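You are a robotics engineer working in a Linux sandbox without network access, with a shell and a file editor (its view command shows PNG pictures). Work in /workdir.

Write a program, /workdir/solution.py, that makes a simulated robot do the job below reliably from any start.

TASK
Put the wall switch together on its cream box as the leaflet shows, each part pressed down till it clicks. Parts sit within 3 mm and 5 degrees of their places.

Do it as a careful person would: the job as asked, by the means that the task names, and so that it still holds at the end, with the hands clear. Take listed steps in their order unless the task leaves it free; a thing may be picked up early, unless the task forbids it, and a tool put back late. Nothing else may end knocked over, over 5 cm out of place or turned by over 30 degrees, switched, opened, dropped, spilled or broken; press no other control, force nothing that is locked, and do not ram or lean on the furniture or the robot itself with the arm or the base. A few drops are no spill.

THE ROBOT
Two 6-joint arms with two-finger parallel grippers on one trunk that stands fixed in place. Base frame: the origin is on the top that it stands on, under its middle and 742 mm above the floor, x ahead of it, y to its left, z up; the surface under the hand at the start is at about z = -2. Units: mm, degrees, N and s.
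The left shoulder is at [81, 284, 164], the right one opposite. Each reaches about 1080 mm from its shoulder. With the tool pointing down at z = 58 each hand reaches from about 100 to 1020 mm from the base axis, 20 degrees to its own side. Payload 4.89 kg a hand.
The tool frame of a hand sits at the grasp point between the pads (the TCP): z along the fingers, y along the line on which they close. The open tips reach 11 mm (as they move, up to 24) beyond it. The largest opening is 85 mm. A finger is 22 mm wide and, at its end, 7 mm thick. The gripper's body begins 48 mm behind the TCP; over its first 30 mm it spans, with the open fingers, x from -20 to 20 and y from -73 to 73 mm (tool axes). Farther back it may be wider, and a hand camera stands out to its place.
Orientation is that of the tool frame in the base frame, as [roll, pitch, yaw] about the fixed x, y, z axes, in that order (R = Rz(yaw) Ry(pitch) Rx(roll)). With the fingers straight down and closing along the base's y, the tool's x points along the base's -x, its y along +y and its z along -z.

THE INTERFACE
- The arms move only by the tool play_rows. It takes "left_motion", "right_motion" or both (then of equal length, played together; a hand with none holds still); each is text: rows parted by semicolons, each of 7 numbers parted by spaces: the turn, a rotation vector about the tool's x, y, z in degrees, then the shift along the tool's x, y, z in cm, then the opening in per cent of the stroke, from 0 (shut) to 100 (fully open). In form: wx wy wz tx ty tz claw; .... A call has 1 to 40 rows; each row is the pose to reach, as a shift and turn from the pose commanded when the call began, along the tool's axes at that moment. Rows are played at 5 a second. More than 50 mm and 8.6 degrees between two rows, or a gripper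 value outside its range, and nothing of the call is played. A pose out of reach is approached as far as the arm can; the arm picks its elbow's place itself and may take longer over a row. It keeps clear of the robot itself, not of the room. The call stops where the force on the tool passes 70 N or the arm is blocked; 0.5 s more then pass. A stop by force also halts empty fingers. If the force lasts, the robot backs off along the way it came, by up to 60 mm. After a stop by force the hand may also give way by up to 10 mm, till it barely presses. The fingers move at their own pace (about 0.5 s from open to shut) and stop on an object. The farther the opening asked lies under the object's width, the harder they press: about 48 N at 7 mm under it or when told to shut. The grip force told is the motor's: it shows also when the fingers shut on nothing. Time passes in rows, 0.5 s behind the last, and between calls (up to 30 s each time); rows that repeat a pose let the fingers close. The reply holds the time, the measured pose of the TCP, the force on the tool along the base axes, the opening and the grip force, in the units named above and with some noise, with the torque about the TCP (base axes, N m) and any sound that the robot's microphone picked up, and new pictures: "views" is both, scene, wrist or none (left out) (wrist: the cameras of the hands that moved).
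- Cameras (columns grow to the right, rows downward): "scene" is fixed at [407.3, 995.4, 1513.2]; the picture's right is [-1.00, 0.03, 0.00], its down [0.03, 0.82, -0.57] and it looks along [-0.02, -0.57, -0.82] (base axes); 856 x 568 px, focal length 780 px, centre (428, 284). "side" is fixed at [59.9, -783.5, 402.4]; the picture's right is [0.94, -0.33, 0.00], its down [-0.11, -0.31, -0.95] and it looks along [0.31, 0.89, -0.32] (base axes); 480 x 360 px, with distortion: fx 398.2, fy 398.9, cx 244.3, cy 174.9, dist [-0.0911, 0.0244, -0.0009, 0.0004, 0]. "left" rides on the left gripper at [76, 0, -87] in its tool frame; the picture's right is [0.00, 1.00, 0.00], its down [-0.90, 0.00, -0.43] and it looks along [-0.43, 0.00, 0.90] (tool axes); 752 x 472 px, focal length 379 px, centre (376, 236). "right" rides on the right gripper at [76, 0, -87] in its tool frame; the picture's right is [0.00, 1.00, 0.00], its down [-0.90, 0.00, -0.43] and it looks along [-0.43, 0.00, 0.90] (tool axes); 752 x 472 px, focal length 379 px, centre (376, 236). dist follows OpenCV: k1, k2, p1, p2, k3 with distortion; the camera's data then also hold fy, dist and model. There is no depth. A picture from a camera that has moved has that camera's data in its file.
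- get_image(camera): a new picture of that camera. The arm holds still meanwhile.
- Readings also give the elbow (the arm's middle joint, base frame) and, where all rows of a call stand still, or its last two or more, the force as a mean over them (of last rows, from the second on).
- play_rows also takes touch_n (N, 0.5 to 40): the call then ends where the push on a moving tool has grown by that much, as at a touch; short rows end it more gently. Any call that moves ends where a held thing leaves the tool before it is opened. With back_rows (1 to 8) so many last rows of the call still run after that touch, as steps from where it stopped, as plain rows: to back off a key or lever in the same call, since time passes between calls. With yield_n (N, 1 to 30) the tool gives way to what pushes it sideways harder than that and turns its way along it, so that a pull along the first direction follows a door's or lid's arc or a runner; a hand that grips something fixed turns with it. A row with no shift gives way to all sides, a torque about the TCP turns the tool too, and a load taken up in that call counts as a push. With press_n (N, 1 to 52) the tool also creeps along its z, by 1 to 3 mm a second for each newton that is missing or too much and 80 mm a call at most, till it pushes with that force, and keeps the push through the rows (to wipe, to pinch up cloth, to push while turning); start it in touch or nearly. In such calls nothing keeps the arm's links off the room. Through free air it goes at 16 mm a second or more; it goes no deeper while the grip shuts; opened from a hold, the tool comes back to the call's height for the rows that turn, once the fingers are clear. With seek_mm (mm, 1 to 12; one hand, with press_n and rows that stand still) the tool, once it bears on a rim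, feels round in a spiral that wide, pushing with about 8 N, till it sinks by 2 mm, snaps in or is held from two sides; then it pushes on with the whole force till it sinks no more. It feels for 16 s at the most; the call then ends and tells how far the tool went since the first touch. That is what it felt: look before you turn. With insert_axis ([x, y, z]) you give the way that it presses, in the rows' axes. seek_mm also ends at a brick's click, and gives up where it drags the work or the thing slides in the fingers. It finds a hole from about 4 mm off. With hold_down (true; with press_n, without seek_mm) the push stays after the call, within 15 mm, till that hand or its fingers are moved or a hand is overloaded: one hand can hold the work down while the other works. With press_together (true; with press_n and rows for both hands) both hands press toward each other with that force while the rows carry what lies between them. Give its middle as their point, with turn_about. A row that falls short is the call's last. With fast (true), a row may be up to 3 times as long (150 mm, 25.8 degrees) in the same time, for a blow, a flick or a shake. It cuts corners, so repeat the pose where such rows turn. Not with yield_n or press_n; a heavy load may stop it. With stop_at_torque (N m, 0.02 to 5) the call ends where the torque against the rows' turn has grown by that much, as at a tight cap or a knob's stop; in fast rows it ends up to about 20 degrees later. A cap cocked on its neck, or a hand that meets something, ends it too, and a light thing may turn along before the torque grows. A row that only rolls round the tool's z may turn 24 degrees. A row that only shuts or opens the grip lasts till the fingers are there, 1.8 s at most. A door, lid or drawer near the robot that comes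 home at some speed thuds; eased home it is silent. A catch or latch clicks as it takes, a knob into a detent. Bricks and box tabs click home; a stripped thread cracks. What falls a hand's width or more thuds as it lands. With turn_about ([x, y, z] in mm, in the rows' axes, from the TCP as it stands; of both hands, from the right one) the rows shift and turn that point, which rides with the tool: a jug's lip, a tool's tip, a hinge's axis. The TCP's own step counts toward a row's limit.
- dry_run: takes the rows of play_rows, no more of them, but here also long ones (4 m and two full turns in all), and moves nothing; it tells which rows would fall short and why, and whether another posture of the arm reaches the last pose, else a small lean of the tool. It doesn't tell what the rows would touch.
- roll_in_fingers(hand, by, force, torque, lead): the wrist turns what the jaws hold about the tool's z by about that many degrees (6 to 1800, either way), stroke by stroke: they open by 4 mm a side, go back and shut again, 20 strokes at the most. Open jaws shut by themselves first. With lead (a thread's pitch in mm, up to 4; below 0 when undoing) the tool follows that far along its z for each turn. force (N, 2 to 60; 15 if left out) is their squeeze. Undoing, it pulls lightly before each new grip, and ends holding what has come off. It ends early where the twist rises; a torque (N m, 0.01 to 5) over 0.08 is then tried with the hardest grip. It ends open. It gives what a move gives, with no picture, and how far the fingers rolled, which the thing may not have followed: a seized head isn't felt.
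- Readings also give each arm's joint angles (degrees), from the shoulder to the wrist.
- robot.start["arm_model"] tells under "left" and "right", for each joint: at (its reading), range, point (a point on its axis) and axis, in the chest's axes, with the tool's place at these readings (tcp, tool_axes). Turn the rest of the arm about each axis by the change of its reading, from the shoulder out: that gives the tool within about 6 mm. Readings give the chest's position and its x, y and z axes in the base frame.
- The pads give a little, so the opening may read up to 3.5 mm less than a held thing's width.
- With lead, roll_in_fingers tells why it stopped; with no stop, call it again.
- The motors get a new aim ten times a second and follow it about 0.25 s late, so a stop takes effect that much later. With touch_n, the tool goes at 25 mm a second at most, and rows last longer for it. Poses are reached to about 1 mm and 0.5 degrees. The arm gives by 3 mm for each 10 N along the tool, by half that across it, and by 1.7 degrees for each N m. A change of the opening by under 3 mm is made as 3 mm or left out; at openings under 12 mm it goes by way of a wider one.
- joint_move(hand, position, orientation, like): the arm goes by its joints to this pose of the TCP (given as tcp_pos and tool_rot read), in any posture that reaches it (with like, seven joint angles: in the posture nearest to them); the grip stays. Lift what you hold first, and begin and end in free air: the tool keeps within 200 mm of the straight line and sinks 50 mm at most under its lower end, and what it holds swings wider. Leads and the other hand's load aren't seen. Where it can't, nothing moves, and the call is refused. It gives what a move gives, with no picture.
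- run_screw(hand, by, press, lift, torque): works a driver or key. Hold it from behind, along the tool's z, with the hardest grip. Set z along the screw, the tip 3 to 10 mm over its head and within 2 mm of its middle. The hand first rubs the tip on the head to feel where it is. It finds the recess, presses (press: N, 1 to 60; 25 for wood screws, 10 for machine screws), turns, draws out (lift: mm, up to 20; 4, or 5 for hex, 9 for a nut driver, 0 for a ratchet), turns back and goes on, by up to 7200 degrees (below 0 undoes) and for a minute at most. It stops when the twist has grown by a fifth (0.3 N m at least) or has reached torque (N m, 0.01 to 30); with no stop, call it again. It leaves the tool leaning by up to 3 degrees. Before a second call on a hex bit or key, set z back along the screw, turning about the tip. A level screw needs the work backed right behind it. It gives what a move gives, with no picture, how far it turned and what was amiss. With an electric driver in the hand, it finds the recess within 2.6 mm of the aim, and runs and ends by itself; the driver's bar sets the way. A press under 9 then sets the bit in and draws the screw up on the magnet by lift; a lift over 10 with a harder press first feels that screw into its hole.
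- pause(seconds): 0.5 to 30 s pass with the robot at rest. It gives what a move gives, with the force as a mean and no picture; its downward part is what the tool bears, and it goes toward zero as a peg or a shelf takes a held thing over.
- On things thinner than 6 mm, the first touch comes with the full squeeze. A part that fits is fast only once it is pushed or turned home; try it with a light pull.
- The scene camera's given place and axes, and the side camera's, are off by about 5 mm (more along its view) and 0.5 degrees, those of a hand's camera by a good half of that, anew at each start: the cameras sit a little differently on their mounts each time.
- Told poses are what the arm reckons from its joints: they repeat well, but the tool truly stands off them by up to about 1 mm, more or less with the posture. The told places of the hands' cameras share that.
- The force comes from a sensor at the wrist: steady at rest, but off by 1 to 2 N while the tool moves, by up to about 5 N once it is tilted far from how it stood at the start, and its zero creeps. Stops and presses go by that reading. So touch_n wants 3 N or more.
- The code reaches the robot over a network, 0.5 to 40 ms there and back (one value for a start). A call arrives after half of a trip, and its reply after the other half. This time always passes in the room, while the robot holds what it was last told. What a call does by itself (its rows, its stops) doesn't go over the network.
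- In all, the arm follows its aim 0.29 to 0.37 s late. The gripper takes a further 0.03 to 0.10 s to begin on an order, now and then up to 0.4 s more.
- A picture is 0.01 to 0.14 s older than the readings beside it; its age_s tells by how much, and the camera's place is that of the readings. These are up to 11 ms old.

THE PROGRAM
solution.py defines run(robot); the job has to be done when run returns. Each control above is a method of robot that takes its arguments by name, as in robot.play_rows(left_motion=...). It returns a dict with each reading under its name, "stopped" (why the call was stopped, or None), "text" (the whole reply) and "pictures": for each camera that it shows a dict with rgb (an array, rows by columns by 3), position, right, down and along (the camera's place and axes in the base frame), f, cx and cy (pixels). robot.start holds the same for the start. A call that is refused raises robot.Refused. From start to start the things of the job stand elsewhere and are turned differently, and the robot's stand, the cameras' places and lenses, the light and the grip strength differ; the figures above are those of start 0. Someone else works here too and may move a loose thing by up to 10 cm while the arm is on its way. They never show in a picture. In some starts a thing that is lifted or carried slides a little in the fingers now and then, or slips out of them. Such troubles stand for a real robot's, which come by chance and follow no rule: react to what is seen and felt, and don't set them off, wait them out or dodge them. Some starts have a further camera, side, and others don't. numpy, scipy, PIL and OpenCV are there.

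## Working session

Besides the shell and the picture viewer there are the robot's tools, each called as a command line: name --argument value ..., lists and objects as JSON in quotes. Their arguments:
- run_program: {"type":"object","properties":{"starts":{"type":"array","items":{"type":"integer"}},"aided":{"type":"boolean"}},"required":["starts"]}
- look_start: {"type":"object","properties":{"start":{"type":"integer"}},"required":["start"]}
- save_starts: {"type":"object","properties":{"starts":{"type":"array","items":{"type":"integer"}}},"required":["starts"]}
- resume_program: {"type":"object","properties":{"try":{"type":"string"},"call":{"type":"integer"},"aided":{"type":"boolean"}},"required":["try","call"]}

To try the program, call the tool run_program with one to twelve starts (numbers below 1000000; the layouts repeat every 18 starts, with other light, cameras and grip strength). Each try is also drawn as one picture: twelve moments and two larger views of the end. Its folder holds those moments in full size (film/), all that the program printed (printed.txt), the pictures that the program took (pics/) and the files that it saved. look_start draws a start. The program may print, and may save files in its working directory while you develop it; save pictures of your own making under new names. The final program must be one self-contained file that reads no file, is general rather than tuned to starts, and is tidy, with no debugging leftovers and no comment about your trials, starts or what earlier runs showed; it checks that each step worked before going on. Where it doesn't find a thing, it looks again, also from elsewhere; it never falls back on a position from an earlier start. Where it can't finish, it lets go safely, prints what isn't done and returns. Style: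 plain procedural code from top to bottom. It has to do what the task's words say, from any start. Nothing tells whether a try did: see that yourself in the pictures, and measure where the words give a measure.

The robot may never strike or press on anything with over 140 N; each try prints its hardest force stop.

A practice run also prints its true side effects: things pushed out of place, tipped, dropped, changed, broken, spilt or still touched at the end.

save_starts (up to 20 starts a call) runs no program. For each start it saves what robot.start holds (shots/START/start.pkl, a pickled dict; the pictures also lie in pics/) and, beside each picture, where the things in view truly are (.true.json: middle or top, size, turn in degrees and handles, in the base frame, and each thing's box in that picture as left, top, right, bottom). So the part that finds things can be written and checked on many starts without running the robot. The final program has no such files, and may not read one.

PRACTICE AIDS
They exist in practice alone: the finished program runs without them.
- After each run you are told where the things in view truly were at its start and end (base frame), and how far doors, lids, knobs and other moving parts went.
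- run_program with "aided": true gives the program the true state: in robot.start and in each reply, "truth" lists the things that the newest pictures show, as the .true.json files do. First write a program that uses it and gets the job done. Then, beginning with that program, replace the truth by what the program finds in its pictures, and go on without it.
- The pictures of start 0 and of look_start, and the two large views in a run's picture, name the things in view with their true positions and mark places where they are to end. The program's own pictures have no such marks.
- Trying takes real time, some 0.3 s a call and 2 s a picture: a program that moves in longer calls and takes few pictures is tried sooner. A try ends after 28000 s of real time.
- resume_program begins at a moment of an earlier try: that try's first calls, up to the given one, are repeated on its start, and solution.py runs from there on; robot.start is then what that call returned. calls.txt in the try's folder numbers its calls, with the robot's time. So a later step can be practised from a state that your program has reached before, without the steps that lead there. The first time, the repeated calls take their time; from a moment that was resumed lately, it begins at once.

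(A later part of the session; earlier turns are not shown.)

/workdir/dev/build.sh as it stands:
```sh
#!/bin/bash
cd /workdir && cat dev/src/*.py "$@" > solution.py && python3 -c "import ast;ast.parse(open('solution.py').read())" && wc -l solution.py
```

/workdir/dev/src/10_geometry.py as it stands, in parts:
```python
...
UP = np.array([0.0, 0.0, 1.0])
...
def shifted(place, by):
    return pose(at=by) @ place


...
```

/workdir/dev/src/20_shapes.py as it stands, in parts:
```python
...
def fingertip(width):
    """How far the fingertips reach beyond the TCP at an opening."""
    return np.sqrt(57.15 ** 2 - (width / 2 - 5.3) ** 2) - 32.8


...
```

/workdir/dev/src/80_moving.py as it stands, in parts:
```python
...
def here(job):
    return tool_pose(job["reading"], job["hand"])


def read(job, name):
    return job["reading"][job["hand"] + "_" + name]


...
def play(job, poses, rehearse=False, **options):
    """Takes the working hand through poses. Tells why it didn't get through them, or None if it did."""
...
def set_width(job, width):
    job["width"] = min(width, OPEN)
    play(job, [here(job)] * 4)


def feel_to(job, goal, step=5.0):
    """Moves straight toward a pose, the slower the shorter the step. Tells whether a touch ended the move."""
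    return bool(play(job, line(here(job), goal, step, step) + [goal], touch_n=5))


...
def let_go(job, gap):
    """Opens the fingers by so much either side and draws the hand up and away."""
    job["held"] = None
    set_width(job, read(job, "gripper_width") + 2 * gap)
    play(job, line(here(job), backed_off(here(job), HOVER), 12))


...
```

run_program --starts '[18,19,21,22,25,27,34,35]' --aided true

```text
start 18: the program ran to its end; ended at 678 s after 542 calls; force stops 0; side effects: none; picture: runs/012_start18/film.png
truly, at the start (base frame, mm): support frame middle [296.0, 321.0, 8.0], turned -21.0 degrees; switch mechanism middle [339.0, 81.0, 3.0], turned 1.0 degrees; switch mechanism middle [302.0, 222.0, 11.0], turned -75.0 degrees; slim outlet insert middle [197.0, 208.0, 10.0], turned 176.0 degrees; rocker key middle [288.0, -65.0, 6.0], turned 112.0 degrees; rocker key middle [214.0, -103.0, 6.0], turned -94.0 degrees; cover plate middle [260.0, -251.0, 8.0], turned 14.0 degrees; wall switch leaflet middle [499.0, 81.0, 125.0], turned -87.0 degrees
truly, at the end (base frame, mm): support frame middle [246.0, 64.0, 31.0], turned -94.0 degrees; switch mechanism middle [248.0, 88.0, 30.0], turned 86.0 degrees; switch mechanism middle [244.0, 40.0, 30.0], turned 86.0 degrees; slim outlet insert middle [246.0, 64.0, 34.0], turned -94.0 degrees; rocker key middle [244.0, 40.0, 49.0], turned 85.0 degrees; rocker key middle [247.0, 88.0, 48.0], turned -94.0 degrees; cover plate middle [246.0, 63.0, 44.0], turned 86.0 degrees; surface box middle [246.0, 64.0, 18.0], turned -94.0 degrees; wall switch board middle [245.0, 65.0, 1.0], turned -94.0 degrees; wall switch leaflet middle [499.0, 81.0, 125.0], turned -87.0 degrees
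The frame clicked into place.
The mechanism clicked into place.
The mechanism clicked into place.
The outlet clicked into place.
The rocker clicked into place.
The rocker clicked into place.
Trying again: the cover didn't click
Giving up: no cover is to be seen. Not put in: cover.
clock 678 real 898 cpu 76 calls 426 pics 99

start 19: the program ran to its end; ended at 732 s after 593 calls; force stops 0; side effects: none; picture: runs/012_start19/film.png
truly, at the start (base frame, mm): support frame middle [212.0, 291.0, 9.0], turned -57.0 degrees; switch mechanism middle [227.0, 71.0, 12.0], turned -99.0 degrees; switch mechanism middle [273.0, 170.0, 8.0], turned 17.0 degrees; slim outlet insert middle [172.0, 60.0, 12.0], turned 136.0 degrees; rocker key middle [227.0, -389.0, 4.0], turned 43.0 degrees; rocker key middle [285.0, -145.0, 8.0], turned 103.0 degrees; cover plate middle [334.0, -315.0, 7.0], turned 12.0 degrees; wall switch leaflet middle [470.0, 43.0, 126.0], turned -94.0 degrees; surface box middle [230.0, -30.0, 19.0], turned -82.0 degrees; wall switch board middle [230.0, -30.0, 2.0], turned -82.0 degrees
truly, at the end (base frame, mm): support frame middle [230.0, -31.0, 32.0], turned -83.0 degrees; switch mechanism middle [233.0, -55.0, 31.0], turned -83.0 degrees; switch mechanism middle [227.0, -8.0, 32.0], turned -83.0 degrees; slim outlet insert middle [230.0, -31.0, 35.0], turned -83.0 degrees; rocker key middle [227.0, -7.0, 50.0], turned 97.0 degrees; rocker key middle [233.0, -55.0, 49.0], turned 98.0 degrees; cover plate middle [230.0, -31.0, 45.0], turned 98.0 degrees; surface box middle [230.0, -31.0, 19.0], turned -82.0 degrees; wall switch board middle [230.0, -30.0, 2.0], turned -82.0 degrees; wall switch leaflet middle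 [470.0, 43.0, 126.0], turned -94.0 degrees
The frame clicked into place.
The mechanism clicked into place.
Trying again: the mechanism is no longer where it was
The mechanism clicked into place.
The outlet clicked into place.
The rocker clicked into place.
The rocker clicked into place.
Trying again: the cover didn't click
Giving up: no cover is to be seen. Not put in: cover.
clock 732 real 941 cpu 90 calls 462 pics 115

start 21: the program ran to its end; ended at 598 s after 446 calls; force stops 0; side effects: none; picture: runs/012_start21/film.png
truly, at the start (base frame, mm): support frame middle [247.0, 349.0, 9.0], turned -100.0 degrees; switch mechanism middle [310.0, 338.0, 12.0], turned 58.0 degrees; switch mechanism middle [308.0, 276.0, 9.0], turned -10.0 degrees; slim outlet insert middle [238.0, -62.0, 12.0], turned -28.0 degrees; rocker key middle [188.0, 215.0, 8.0], turned 27.0 degrees; rocker key middle [276.0, 191.0, 8.0], turned -68.0 degrees; cover plate middle [146.0, -254.0, 10.0], turned 169.0 degrees; wall switch leaflet middle [439.0, -36.0, 126.0], turned -98.0 degrees; surface box middle [209.0, 68.0, 19.0], turned -100.0 degrees; wall switch board middle [209.0, 68.0, 2.0], turned -100.0 degrees
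truly, at the end (base frame, mm): support frame middle [210.0, 67.0, 32.0], turned -100.0 degrees; switch mechanism middle [206.0, 44.0, 31.0], turned 80.0 degrees; switch mechanism middle [214.0, 91.0, 31.0], turned -100.0 degrees; slim outlet insert middle [210.0, 67.0, 35.0], turned -100.0 degrees; rocker key middle [214.0, 91.0, 49.0], turned 80.0 degrees; rocker key middle [206.0, 43.0, 49.0], turned -100.0 degrees; cover plate middle [146.0, -255.0, 10.0], turned 170.0 degrees; surface box middle [210.0, 67.0, 19.0], turned -100.0 degrees; wall switch board middle [209.0, 68.0, 2.0], turned -100.0 degrees; wall switch leaflet middle [439.0, -36.0, 126.0], turned -98.0 degrees
The frame clicked into place.
The mechanism clicked into place.
The mechanism clicked into place.
The outlet clicked into place.
The rocker clicked into place.
The rocker clicked into place.
Trying again: the cover is not in the fingers
Trying again: the cover is not in the fingers
Trying again: the cover is not in the fingers
Trying again: the cover is not in the fingers
Trying again: the cover is not in the fingers
Trying again: the cover is not in the fingers
Trying again: the cover is not in the fingers
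Trying again: the cover is not in the fingers
Trying again: the cover is not in the fingers
Trying again: the cover is not in the fingers
Trying again: the cover is not in the fingers
Trying again: the cover is not in the fingers
Giving up: too many setbacks with the cover. Not put in: cover.
clock 598 real 744 cpu 67 calls 356 pics 83

start 22: the program ran to its end; ended at 367 s after 216 calls; force stops 0; side effects: wsw switch1 is still touched; picture: runs/012_start22/film.png
truly, at the start (base frame, mm): support frame middle [308.0, 334.0, 10.0], turned 167.0 degrees; switch mechanism middle [210.0, 307.0, 17.0], turned 179.0 degrees; switch mechanism middle [307.0, 122.0, 13.0], turned -5.0 degrees; slim outlet insert middle [309.0, 7.0, 9.0], turned -21.0 degrees; rocker key middle [247.0, -114.0, 12.0], turned 19.0 degrees; rocker key middle [249.0, 127.0, 12.0], turned 12.0 degrees; cover plate middle [187.0, -315.0, 16.0], turned 174.0 degrees; wall switch leaflet middle [461.0, -67.0, 130.0], turned -89.0 degrees
truly, at the end (base frame, mm): support frame middle [221.0, -5.0, 37.0], turned 85.0 degrees; switch mechanism middle [289.0, 247.0, 165.0], turned -101.0 degrees; switch mechanism middle [223.0, 19.0, 36.0], turned 85.0 degrees; slim outlet insert middle [309.0, 7.0, 9.0], turned -21.0 degrees; rocker key middle [247.0, -114.0, 12.0], turned 19.0 degrees; rocker key middle [249.0, 127.0, 12.0], turned 12.0 degrees; cover plate middle [187.0, -316.0, 16.0], turned 174.0 degrees; surface box middle [221.0, -5.0, 24.0], turned -95.0 degrees; wall switch board middle [222.0, -4.0, 7.0], turned -95.0 degrees; wall switch leaflet middle [461.0, -67.0, 130.0], turned -89.0 degrees
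The frame clicked into place.
The mechanism clicked into place.
Trying again: the mechanism doesn't go into its place
Giving up: the right hand finds no way to [238. 305. 108.]. Not put in: mechanism, outlet, rocker, rocker, cover.
_clear
    lay_down(job, job["held"]["part"]["place"])
    ~~~~~~~~^^^^^^^^^^^^^^^^^^^^^^^^^^^^^^^^^^^
  File "solution.py", line 1356, in g
    try: r = f(*a, **k)
             ~^^^^^^^^^
  File "solution.py", line 1203, in lay_down
    travel(job, backed_off(tool, HOVER))
    ~~~~~~^^^^^^^^^^^^^^^^^^^^^^^^^^^^^^
  File "solution.py", line 1356, in g
    try: r = f(*a, **k)
             ~^^^^^^^^^
  File "solution.py", line 991, in travel
    raise RuntimeError("the %s hand finds no way to %s" % (job["hand"], goal[:3, 3].round()))
RuntimeError: the right hand finds no way to [238. 305. 108.]

clock 367 real 548 cpu 38 calls 172 pics 29

start 25: the program ran to its end; ended at 691 s after 552 calls; force stops 0; side effects: none; picture: runs/012_start25/film.png
truly, at the start (base frame, mm): support frame middle [280.0, 218.0, 8.0], turned -43.0 degrees; switch mechanism middle [263.0, 118.0, 12.0], turned 66.0 degrees; switch mechanism middle [181.0, 108.0, 12.0], turned 116.0 degrees; slim outlet insert middle [178.0, 271.0, 12.0], turned 55.0 degrees; rocker key middle [208.0, -201.0, 8.0], turned 77.0 degrees; rocker key middle [289.0, -288.0, 2.0], turned 36.0 degrees; cover plate middle [234.0, -411.0, 9.0], turned -136.0 degrees; wall switch leaflet middle [469.0, -124.0, 126.0], turned -73.0 degrees
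truly, at the end (base frame, mm): support frame middle [217.0, -66.0, 33.0], turned -89.0 degrees; switch mechanism middle [217.0, -42.0, 32.0], turned 91.0 degrees; switch mechanism middle [218.0, -90.0, 32.0], turned 91.0 degrees; slim outlet insert middle [217.0, -66.0, 35.0], turned -89.0 degrees; rocker key middle [217.0, -42.0, 50.0], turned 91.0 degrees; rocker key middle [218.0, -90.0, 50.0], turned 91.0 degrees; cover plate middle [218.0, -66.0, 45.0], turned -89.0 degrees; surface box middle [217.0, -66.0, 19.0], turned -89.0 degrees; wall switch board middle [216.0, -65.0, 2.0], turned -89.0 degrees; wall switch leaflet middle [469.0, -124.0, 126.0], turned -73.0 degrees
The frame clicked into place.
The mechanism clicked into place.
The mechanism clicked into place.
The outlet clicked into place.
The rocker clicked into place.
The rocker clicked into place.
Trying again: the cover didn't click
Giving up: no cover is to be seen. Not put in: cover.
clock 690 real 892 cpu 73 calls 434 pics 99

start 27: the program ran to its end; ended at 554 s after 386 calls; force stops 0; side effects: none; picture: runs/012_start27/film.png
truly, at the start (base frame, mm): support frame middle [217.0, 290.0, 12.0], turned -99.0 degrees; switch mechanism middle [145.0, 241.0, 17.0], turned -19.0 degrees; switch mechanism middle [220.0, 113.0, 17.0], turned -127.0 degrees; slim outlet insert middle [246.0, 36.0, 17.0], turned -180.0 degrees; rocker key middle [235.0, -277.0, 12.0], turned 62.0 degrees; rocker key middle [298.0, -200.0, 12.0], turned 87.0 degrees; cover plate middle [271.0, -395.0, 15.0], turned 31.0 degrees; wall switch leaflet middle [470.0, -28.0, 130.0], turned -90.0 degrees
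truly, at the end (base frame, mm): support frame middle [229.0, -66.0, 37.0], turned -83.0 degrees; switch mechanism middle [232.0, -90.0, 36.0], turned -83.0 degrees; switch mechanism middle [226.0, -42.0, 36.0], turned 97.0 degrees; slim outlet insert middle [229.0, -66.0, 39.0], turned -83.0 degrees; rocker key middle [232.0, -90.0, 54.0], turned 97.0 degrees; rocker key middle [226.0, -42.0, 54.0], turned 97.0 degrees; cover plate middle [229.0, -66.0, 48.0], turned -83.0 degrees; surface box middle [229.0, -66.0, 24.0], turned -83.0 degrees; wall switch board middle [228.0, -66.0, 7.0], turned -83.0 degrees; wall switch leaflet middle [470.0, -28.0, 130.0], turned -90.0 degrees
The frame clicked into place.
The mechanism clicked into place.
The mechanism clicked into place.
The outlet clicked into place.
The rocker clicked into place.
The rocker clicked into place.
The cover clicked into place.
clock 554 real 744 cpu 66 calls 316 pics 61

start 34: the program ran to its end; ended at 658 s after 390 calls; force stops 0; side effects: none; picture: runs/012_start34/film.png
truly, at the start (base frame, mm): support frame middle [122.0, 220.0, 13.0], turned 114.0 degrees; switch mechanism middle [178.0, 123.0, 16.0], turned 15.0 degrees; switch mechanism middle [40.0, 211.0, 14.0], turned -167.0 degrees; slim outlet insert middle [208.0, 43.0, 14.0], turned 13.0 degrees; rocker key middle [94.0, 51.0, 11.0], turned 13.0 degrees; rocker key middle [219.0, -454.0, 8.0], turned 3.0 degrees; cover plate middle [317.0, -416.0, 11.0], turned -24.0 degrees; wall switch leaflet middle [407.0, 3.0, 129.0], turned -90.0 degrees
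truly, at the end (base frame, mm): support frame middle [178.0, -98.0, 36.0], turned 103.0 degrees; switch mechanism middle [172.0, -75.0, 35.0], turned 103.0 degrees; switch mechanism middle [184.0, -122.0, 36.0], turned 104.0 degrees; slim outlet insert middle [178.0, -98.0, 39.0], turned -77.0 degrees; rocker key middle [173.0, -75.0, 53.0], turned -77.0 degrees; rocker key middle [219.0, -455.0, 7.0], turned 3.0 degrees; cover plate middle [317.0, -416.0, 11.0], turned -24.0 degrees; surface box middle [178.0, -98.0, 23.0], turned -77.0 degrees; wall switch board middle [177.0, -99.0, 6.0], turned -77.0 degrees; wall switch leaflet middle [407.0, 3.0, 129.0], turned -90.0 degrees
The frame clicked into place.
The mechanism clicked into place.
The mechanism clicked into place.
The outlet clicked into place.
The rocker clicked into place.
Trying again: the right hand finds no way to [ 219. -449.   87.]
Trying again: the left hand finds no way to [ 218. -452.   86.]
Trying again: the left hand finds no way to [ 217. -452.   86.]
Trying again: the rocker is not in the fingers
Trying again: the left hand finds no way to [ 220. -450.   92.]
Trying again: the left hand finds no way to [ 220. -451.   92.]
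Trying again: the left hand finds no way to [ 221. -452.   92.]
Trying again: the left hand finds no way to [ 221. -453.   92.]
Trying again: the left hand finds no way to [ 221. -453.   92.]
Trying again: the left hand finds no way to [ 221. -454.   92.]
Trying again: the left hand finds no way to [ 221. -455.   92.]
Trying again: the left hand finds no way to [ 236. -429.   86.]
Giving up: too many setbacks with the rocker. Not put in: rocker, cover.
clock 658 real 840 cpu 145 calls 281 pics 57

start 35: the program ran to its end; ended at 701 s after 545 calls; force stops 0; side effects: none; picture: runs/012_start35/film.png
truly, at the start (base frame, mm): support frame middle [137.0, 214.0, 7.0], turned 60.0 degrees; switch mechanism middle [117.0, 85.0, 10.0], turned -105.0 degrees; switch mechanism middle [167.0, 19.0, 15.0], turned -79.0 degrees; slim outlet insert middle [232.0, 134.0, 6.0], turned 13.0 degrees; rocker key middle [240.0, 43.0, 4.0], turned 96.0 degrees; rocker key middle [285.0, -233.0, 5.0], turned -105.0 degrees; cover plate middle [293.0, -445.0, 6.0], turned 26.0 degrees; wall switch leaflet middle [464.0, -145.0, 123.0], turned -71.0 degrees
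truly, at the end (base frame, mm): support frame middle [218.0, -119.0, 30.0], turned -77.0 degrees; switch mechanism middle [224.0, -142.0, 29.0], turned 103.0 degrees; switch mechanism middle [213.0, -96.0, 29.0], turned -77.0 degrees; slim outlet insert middle [218.0, -119.0, 33.0], turned -77.0 degrees; rocker key middle [213.0, -95.0, 47.0], turned 103.0 degrees; rocker key middle [224.0, -142.0, 47.0], turned -77.0 degrees; cover plate middle [218.0, -119.0, 43.0], turned 103.0 degrees; surface box middle [218.0, -119.0, 17.0], turned -77.0 degrees; wall switch board middle [218.0, -120.0, 0.0], turned -77.0 degrees; wall switch leaflet middle [464.0, -145.0, 123.0], turned -71.0 degrees
The frame clicked into place.
The mechanism clicked into place.
The mechanism clicked into place.
The outlet clicked into place.
The rocker clicked into place.
The rocker clicked into place.
Trying again: the left hand finds no way to [ 308. -455.   72.]
Trying again: the cover didn't click
Giving up: no cover is to be seen. Not put in: cover.
clock 701 real 902 cpu 76 calls 427 pics 100
```

```bash
cd /workdir
cat > dev/lg.sh <<'EOF'
#!/bin/bash
# lg.sh RUN pattern before after  (first match)
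grep -m1 -B$3 -A$4 -E "$2" /workdir/runs/$1/log.txt | sed -E 's/^ +//; s/, / /g; s/ose now lies on.*/TOUCH/; s/np.float64//g; s/ +/ /g' | cut -c1-${5:-140}
EOF
chmod +x dev/lg.sh; dev/lg.sh 012_start18 "PRESS cover held 10" 6 20;  dev/lg.sh 012_start25 "PRESS cover held 26" 8 0; dev/lg.sh 012_start27 "PRESS cover held 26" 8 0; for s in 18 19 25 35; do grep "PRESS cover" runs/012_start$s/log.txt | cut -d' ' -f3-6| tr '\n' ';'; echo; done
```

```text
HOLD cover shift [0.1 0. 0. ] turn [-0. -0. 0.]
search ['line_up'] other 0.47 [244.9 65.1 36.4] y-93.8 t0.0 (0.6s)
459.9 line_up/feel_to l [244.6 64.5 74.6] [-179.9 -0.2 -93.5] [-0.7 0.5 -0.1] 74.1 48.0 
463.6 set_in/feel_to l [245.5 64.5 56.3] [-179.9 -0.1 -94.0] [-0.1 0.8 1.8] 74.1 47.8 TOUCH
464.6 set_in/press l [245.7 64.3 56.1] [-180.0 -0.1 -94.0] [-1.2 1.7 9.3] 74.1 48.6 
465.7 set_in/press l [245.6 64.5 56.6] [-179.9 -0.2 -94.0] [-0.1 1.2 0.5] 74.1 48.0 
PRESS cover held 10 proud 0.5 clicks 6
466.8 set_in/press l [245.8 64.3 56.1] [-180.0 -0.1 -94.0] [-1.4 2.0 8.5] 74.1 48.4 
467.9 set_in/press l [245.9 64.2 56.0] [-180.0 -0.1 -94.0] [-3.0 3.4 15.3] 74.1 47.9 
469.0 set_in/press l [246.0 64.0 55.9] [-180.0 -0.1 -94.0] [-4.5 4.7 23.5] 74.1 48.1 
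470.0 set_in/press l [246.0 64.0 55.8] [-180.0 -0.1 -94.1] [-5.4 2.6 26.4] 74.1 49.1 
471.1 set_in/press l [245.2 64.8 56.3] [-179.9 -0.2 -94.0] [0.6 -0.6 1.7] 74.1 48.3 
PRESS cover held 26 proud 0.2 clicks 6
472.8 let_go/set_width l [245.1 64.8 55.3] [-179.9 -0.2 -94.0] [0.1 0.6 0.4] 82.7 0.1 
474.5 put_in/let_go l [244.9 64.8 110.8] [-179.9 -0.2 -94.0] [-0.5 1.2 0.6] 82.7 0.0 
475.6 press_home/travel l [276.9 62.7 98.4] [179.9 0.0 -94.1] [0.1 0.4 0.3] 0.0 39.5 
479.1 press_home/feel_to l [276.8 62.4 74.0] [179.9 0.0 -93.5] [-0.3 0.3 1.4] 0.0 38.8 TOUCH
480.2 press_home/press l [276.7 62.2 73.8] [-179.9 0.0 -93.6] [1.1 0.8 7.8] 0.0 38.8 
481.3 press_home/press l [277.4 62.4 73.6] [180.0 -0.1 -93.5] [-1.2 0.2 15.1] 0.0 39.2 
482.4 press_home/press l [277.7 62.2 72.4] [-179.9 -0.1 -93.6] [0.2 0.5 19.2] 0.0 39.3 
483.4 press_home/press l [277.7 62.2 72.3] [-179.8 -0.1 -93.6] [1.0 1.4 26.5] 0.0 39.0 
484.5 press_home/press l [277.7 62.0 72.2] [-179.8 -0.1 -93.6] [-0.7 2.8 34.6] 0.0 39.7 
485.6 press_home/press l [277.8 61.9 72.1] [-179.8 -0.1 -93.6] [-2.2 4.4 42.7] 0.0 39.4 
486.7 press_home/press l [277.9 61.7 72.0] [-179.8 -0.1 -93.6] [-3.7 5.7 51.2] 0.0 38.8 
487.8 press_home/press l [278.0 61.5 71.9] [-179.8 -0.1 -93.6] [-4.7 6.7 56.7] 0.0 38.8 
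488.8 press_home/press l [277.1 61.7 73.8] [180.0 -0.1 -93.5] [0.7 -0.3 6.7] 0.0 38.8 
PRESS cover shut 56 proud -1.4 clicks 6
479.5 set_in/press l [216.5 -65.1 58.7] [-180.0 -0.1 -89.6] [-1.7 2.0 11.3] 74.1 48.0 
480.6 set_in/press l [216.6 -65.0 58.8] [179.9 -0.1 -89.6] [-1.0 0.8 4.2] 74.1 48.6 
PRESS cover held 10 proud 0.2 clicks 6
481.6 set_in/press l [216.6 -65.1 58.7] [179.9 -0.1 -89.6] [-1.3 1.6 8.6] 74.1 48.4 
482.6 set_in/press l [216.5 -65.1 58.6] [-180.0 -0.1 -89.6] [-0.4 2.7 16.1] 74.1 48.0 
483.7 set_in/press l [216.7 -65.2 58.5] [-180.0 -0.1 -89.6] [-3.0 5.5 24.3] 74.1 48.4 
484.7 set_in/press l [216.8 -65.4 58.4] [180.0 -0.3 -89.6] [-1.6 6.6 29.0] 74.1 48.1 
485.8 set_in/press l [216.5 -65.1 58.9] [180.0 -0.2 -89.6] [-0.3 0.8 3.7] 74.1 48.2 
PRESS cover held 26 proud -0.1 clicks 6
539.0 set_in/press l [228.8 -65.9 62.4] [179.9 -0.3 97.3] [-0.6 1.6 7.6] 73.9 42.5 
540.0 set_in/press l [228.9 -66.1 62.4] [179.9 -0.3 97.3] [-1.5 3.0 10.7] 73.9 42.4 
541.0 set_in/press l [229.0 -65.8 62.6] [179.9 -0.3 97.3] [-0.2 1.2 3.6] 73.9 42.6 
PRESS cover held 10 proud -0.6 clicks 6
542.0 set_in/press l [229.0 -66.1 62.5] [179.9 -0.3 97.3] [-1.1 2.1 8.4] 73.9 42.5 
543.1 set_in/press l [229.1 -66.4 62.3] [179.9 -0.3 97.3] [-2.2 4.2 16.0] 73.9 42.4 
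544.1 set_in/press l [228.7 -65.9 61.4] [179.9 -0.2 97.3] [-3.9 4.4 23.0] 73.9 42.4 snap 
545.1 set_in/press l [228.7 -65.4 61.9] [179.9 -0.3 97.3] [-0.2 -0.7 0.9] 73.9 42.1 
PRESS cover held 26 proud -1.6 clicks 7
held 10 proud 0.5;held 26 proud 0.2;shut 56 proud -1.4;shut 56 proud -1.1;shut 56 proud -0.9;shut 56 proud -1.0;
held 10 proud -2.6;held 26 proud -3.4;shut 56 proud -3.4;shut 56 proud -3.6;shut 56 proud -3.4;shut 56 proud -3.4;
held 10 proud 0.2;held 26 proud -0.1;shut 56 proud -1.2;shut 56 proud -1.1;shut 56 proud -0.9;shut 56 proud -1.1;
held 10 proud -0.0;held 26 proud -0.3;shut 56 proud -1.5;shut 56 proud -1.6;shut 56 proud -1.2;shut 56 proud -1.2;
```

```bash
cd /workdir && grep -n " 471.1 " runs/012_start18/calls.txt; cat > dev/exp_c.py <<'EOF'

np.set_printoptions(precision=1, suppress=True, linewidth=220)
def run(robot):
    job = {"robot": robot, "reading": robot.start, "hand": "left", "width": 65.6, "held": None, "clicks": 0}
    def say(tag): print(tag, read(job,'tcp_pos'), read(job,'ft_force'), read(job,'gripper_width'), read(job,'grasp_force'), job['clicks'], (job['reading']['stopped'] or '')[30:60])
    say('start'); C=here(job)
    if W:
        let_go(job,4); set_width(job,W)
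        T=shifted(C,UP*(8+fingertip(W)-fingertip(74.6))); print(T[2,3])
        feel_to(job,shifted(T,8*UP)); feel_to(job,shifted(T,-2*UP),1.5); say('touch')
    for k in range(12):
        play(job,[shifted(here(job),-2.5*UP)]*2); say(k)
        if job['clicks'] or read(job,'ft_force')[2]>55: break
    for k in range(3):
        if read(job,'ft_force')[2]<52: play(job,[shifted(here(job),-2.5*UP)]*2); say('more')
    robot.get_image(camera='left')
W=47
EOF
dev/build.sh dev/exp_c.py; dev/lg.sh 012_start21 "FAIL pick_up" 11 0; dev/lg.sh 012_start22 "FAIL put_in" 62 12 | grep -v "set_in/press\|search"
```

```text
335:335 471.1 s play_rows
1347 solution.py
430.7 look_at/travel l [145.2 -250.4 90.4] [179.7 0.0 119.9] [-0.1 0.5 -0.1] 85.1 0.0 
PIC 45
432.6 look_at/travel l [178.6 -258.7 85.0] [-157.2 -11.5 102.8] [-1.2 0.4 -0.1] 85.1 0.1 
PIC 46
search ['review'] cover 0.83 [ 146.2 -255.5 9.7] y169.7 t12.5 err [ 0.2 -0.5 -0.3] tilt 13 (1.1s)
PLAN cover [ 146.2 -255.5 9.7] y169.7 t12.5 ('left' (74.6) 85.2 13 array([ 0. 0. 13.1]) 'final') (0.0s)
436.9 pick_up/travel l [143.2 -269.6 75.3] [167.5 1.5 169.7] [0.2 0.6 -0.6] 85.1 0.1 
PIC 47
search ['pick_up'] cover 0.64 [ 146.3 -255.3 9.9] y169.7 t12.9 err [ 0.3 -0.3 -0.1] tilt 13 (0.1s)
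438.5 pick_up/feel_to l [144.2 -266.3 59.5] [167.5 1.5 169.7] [0.2 0.2 -0.2] 85.1 0.0 
440.2 pick_up/set_width l [144.1 -266.3 59.5] [167.5 1.5 169.7] [0.2 0.3 -0.2] 65.1 0.1 
FAIL pick_up RuntimeError('the cover is not in the fingers')
PIC 23
PLAN mechanism [239.8 299.8 22.4] y100.1 t0.3 ('right' (45.0) (57.0) 0 array([ 0. 0. 29.7]) 'final') (0.1s)
237.5 pick_up/travel r [239.3 299.9 107.4] [-179.9 0.2 -80.1] [-0.2 0.2 -0.2] 57.2 0.0 
PIC 24
240.9 pick_up/feel_to r [239.4 300.0 52.0] [-179.9 0.1 -80.1] [-0.2 -0.2 0.6] 57.2 0.1 
242.5 pick_up/set_width r [239.4 299.8 52.2] [-179.5 0.1 -79.6] [-0.7 0.0 0.3] 44.7 54.8 
244.3 pick_up r [240.1 299.4 106.8] [-180.0 0.1 -80.1] [-0.4 0.2 -0.4] 44.7 55.1 
247.6 line_up/travel r [222.1 -28.8 121.5] [179.9 0.3 -94.9] [-0.4 0.3 0.3] 44.7 54.8 
PIC 25
HOLD mechanism shift [-7.7 -0.1 0.3] turn [ -0. -27. 0.]
250.2 line_up/feel_to r [221.0 -20.5 107.6] [179.8 -27.2 -94.9] [-0.5 0.7 -0.3] 44.7 54.8 
PIC 26
HOLD mechanism shift [-4.7 0.1 -1.3] turn [-0. -5.5 0. ]
252.2 line_up/feel_to r [220.4 -22.3 101.1] [-179.7 -32.7 -95.5] [-0.8 1.4 -0.1] 44.7 55.2 
255.1 set_in/feel_to r [221.5 -22.1 88.0] [-179.8 -32.1 -95.4] [-1.1 2.2 0.5] 44.7 55.2 TOUCH
PRESS mechanism held 10 proud 19.9 clicks 2
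271.0 put_in/set_in r [221.1 -14.0 81.9] [-179.2 -32.6 -96.9] [0.6 1.3 5.8] 44.7 54.8 
PRESS mechanism held 10 proud 13.8 clicks 2
290.7 put_in/set_in r [219.7 -8.0 77.6] [179.4 -34.8 -94.1] [2.3 3.1 8.5] 44.7 55.6 
PRESS mechanism held 10 proud 9.9 clicks 2
293.8 set_in/feel_to r [219.1 -9.2 108.1] [179.2 -34.8 -94.1] [-0.8 1.4 -1.1] 44.7 55.2 
295.7 line_up/travel r [220.6 -22.3 122.2] [-180.0 -32.6 -95.0] [-0.6 1.6 -0.4] 44.7 55.2 
PIC 27
HOLD mechanism shift [-0.6 0.1 0.9] turn [-0. -0.1 0. ]
297.8 line_up/feel_to r [219.9 -23.5 109.0] [-179.7 -32.2 -95.6] [-0.6 1.6 -0.2] 44.7 54.4 
PIC 28
HOLD mechanism shift [ 0.6 -0.3 -0.6] turn [-0. -0.1 0. ]
299.8 line_up/feel_to r [218.7 -23.4 102.1] [179.9 -32.8 -95.3] [-0.7 0.8 0.4] 44.7 55.0 
302.9 set_in/feel_to r [218.3 -23.2 88.0] [179.9 -32.8 -94.8] [-0.6 1.7 0.5] 44.7 54.8 TOUCH
PRESS mechanism held 10 proud 18.7 clicks 2
316.8 put_in/set_in r [218.3 -14.2 81.8] [-178.9 -33.6 -97.3] [-2.9 1.6 5.6] 44.7 55.2 
PRESS mechanism held 10 proud 13.1 clicks 2
331.9 put_in/set_in r [218.0 -8.2 78.7] [-176.6 -35.3 -100.1] [1.1 1.3 1.1] 44.7 55.1 d from two sides; the commanded pose is now the measur
PRESS mechanism held 10 proud 9.8 clicks 2
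337.1 set_in/feel_to r [217.5 -8.1 108.4] [-176.7 -35.3 -100.1] [-1.1 1.2 -1.1] 44.7 55.5 
FAIL put_in RuntimeError("the mechanism doesn't go into its place")
339.7 get_clear/feel_to r [216.5 -8.4 149.6] [-176.7 -35.3 -100.0] [-1.1 1.0 -0.7] 44.7 55.5 
347.8 lay_down/travel r [298.7 17.3 236.4] [175.8 4.3 112.8] [-0.8 0.2 0.2] 44.7 55.0 
353.9 lay_down/travel r [280.5 297.6 178.6] [-171.1 -27.7 -99.9] [-0.5 0.8 -0.1] 44.7 55.3 
359.7 lay_down/travel r [308.6 -88.6 270.8] [172.0 2.7 111.1] [0.1 0.3 0.6] 44.7 54.9 
365.2 lay_down/travel r [287.5 263.7 193.8] [-170.6 -27.3 -100.8] [-0.5 0.9 0.6] 44.7 54.8 
FAIL lay_down RuntimeError('the right hand finds no way to [238. 305. 108.]')
FAIL get_clear RuntimeError('the right hand finds no way to [238. 305. 108.]')
367.3 get_clear/feel_to r [286.7 264.5 194.5] [-170.6 -27.2 -100.9] [-0.5 0.6 0.2] 44.7 54.9 
FAIL lay_down RuntimeError('the right hand finds no way to [238. 305. 108.]')
FAIL get_clear RuntimeError('the right hand finds no way to [238. 305. 108.]')
Traceback (most recent call last):
File "solution.py" line 1402 in run
```

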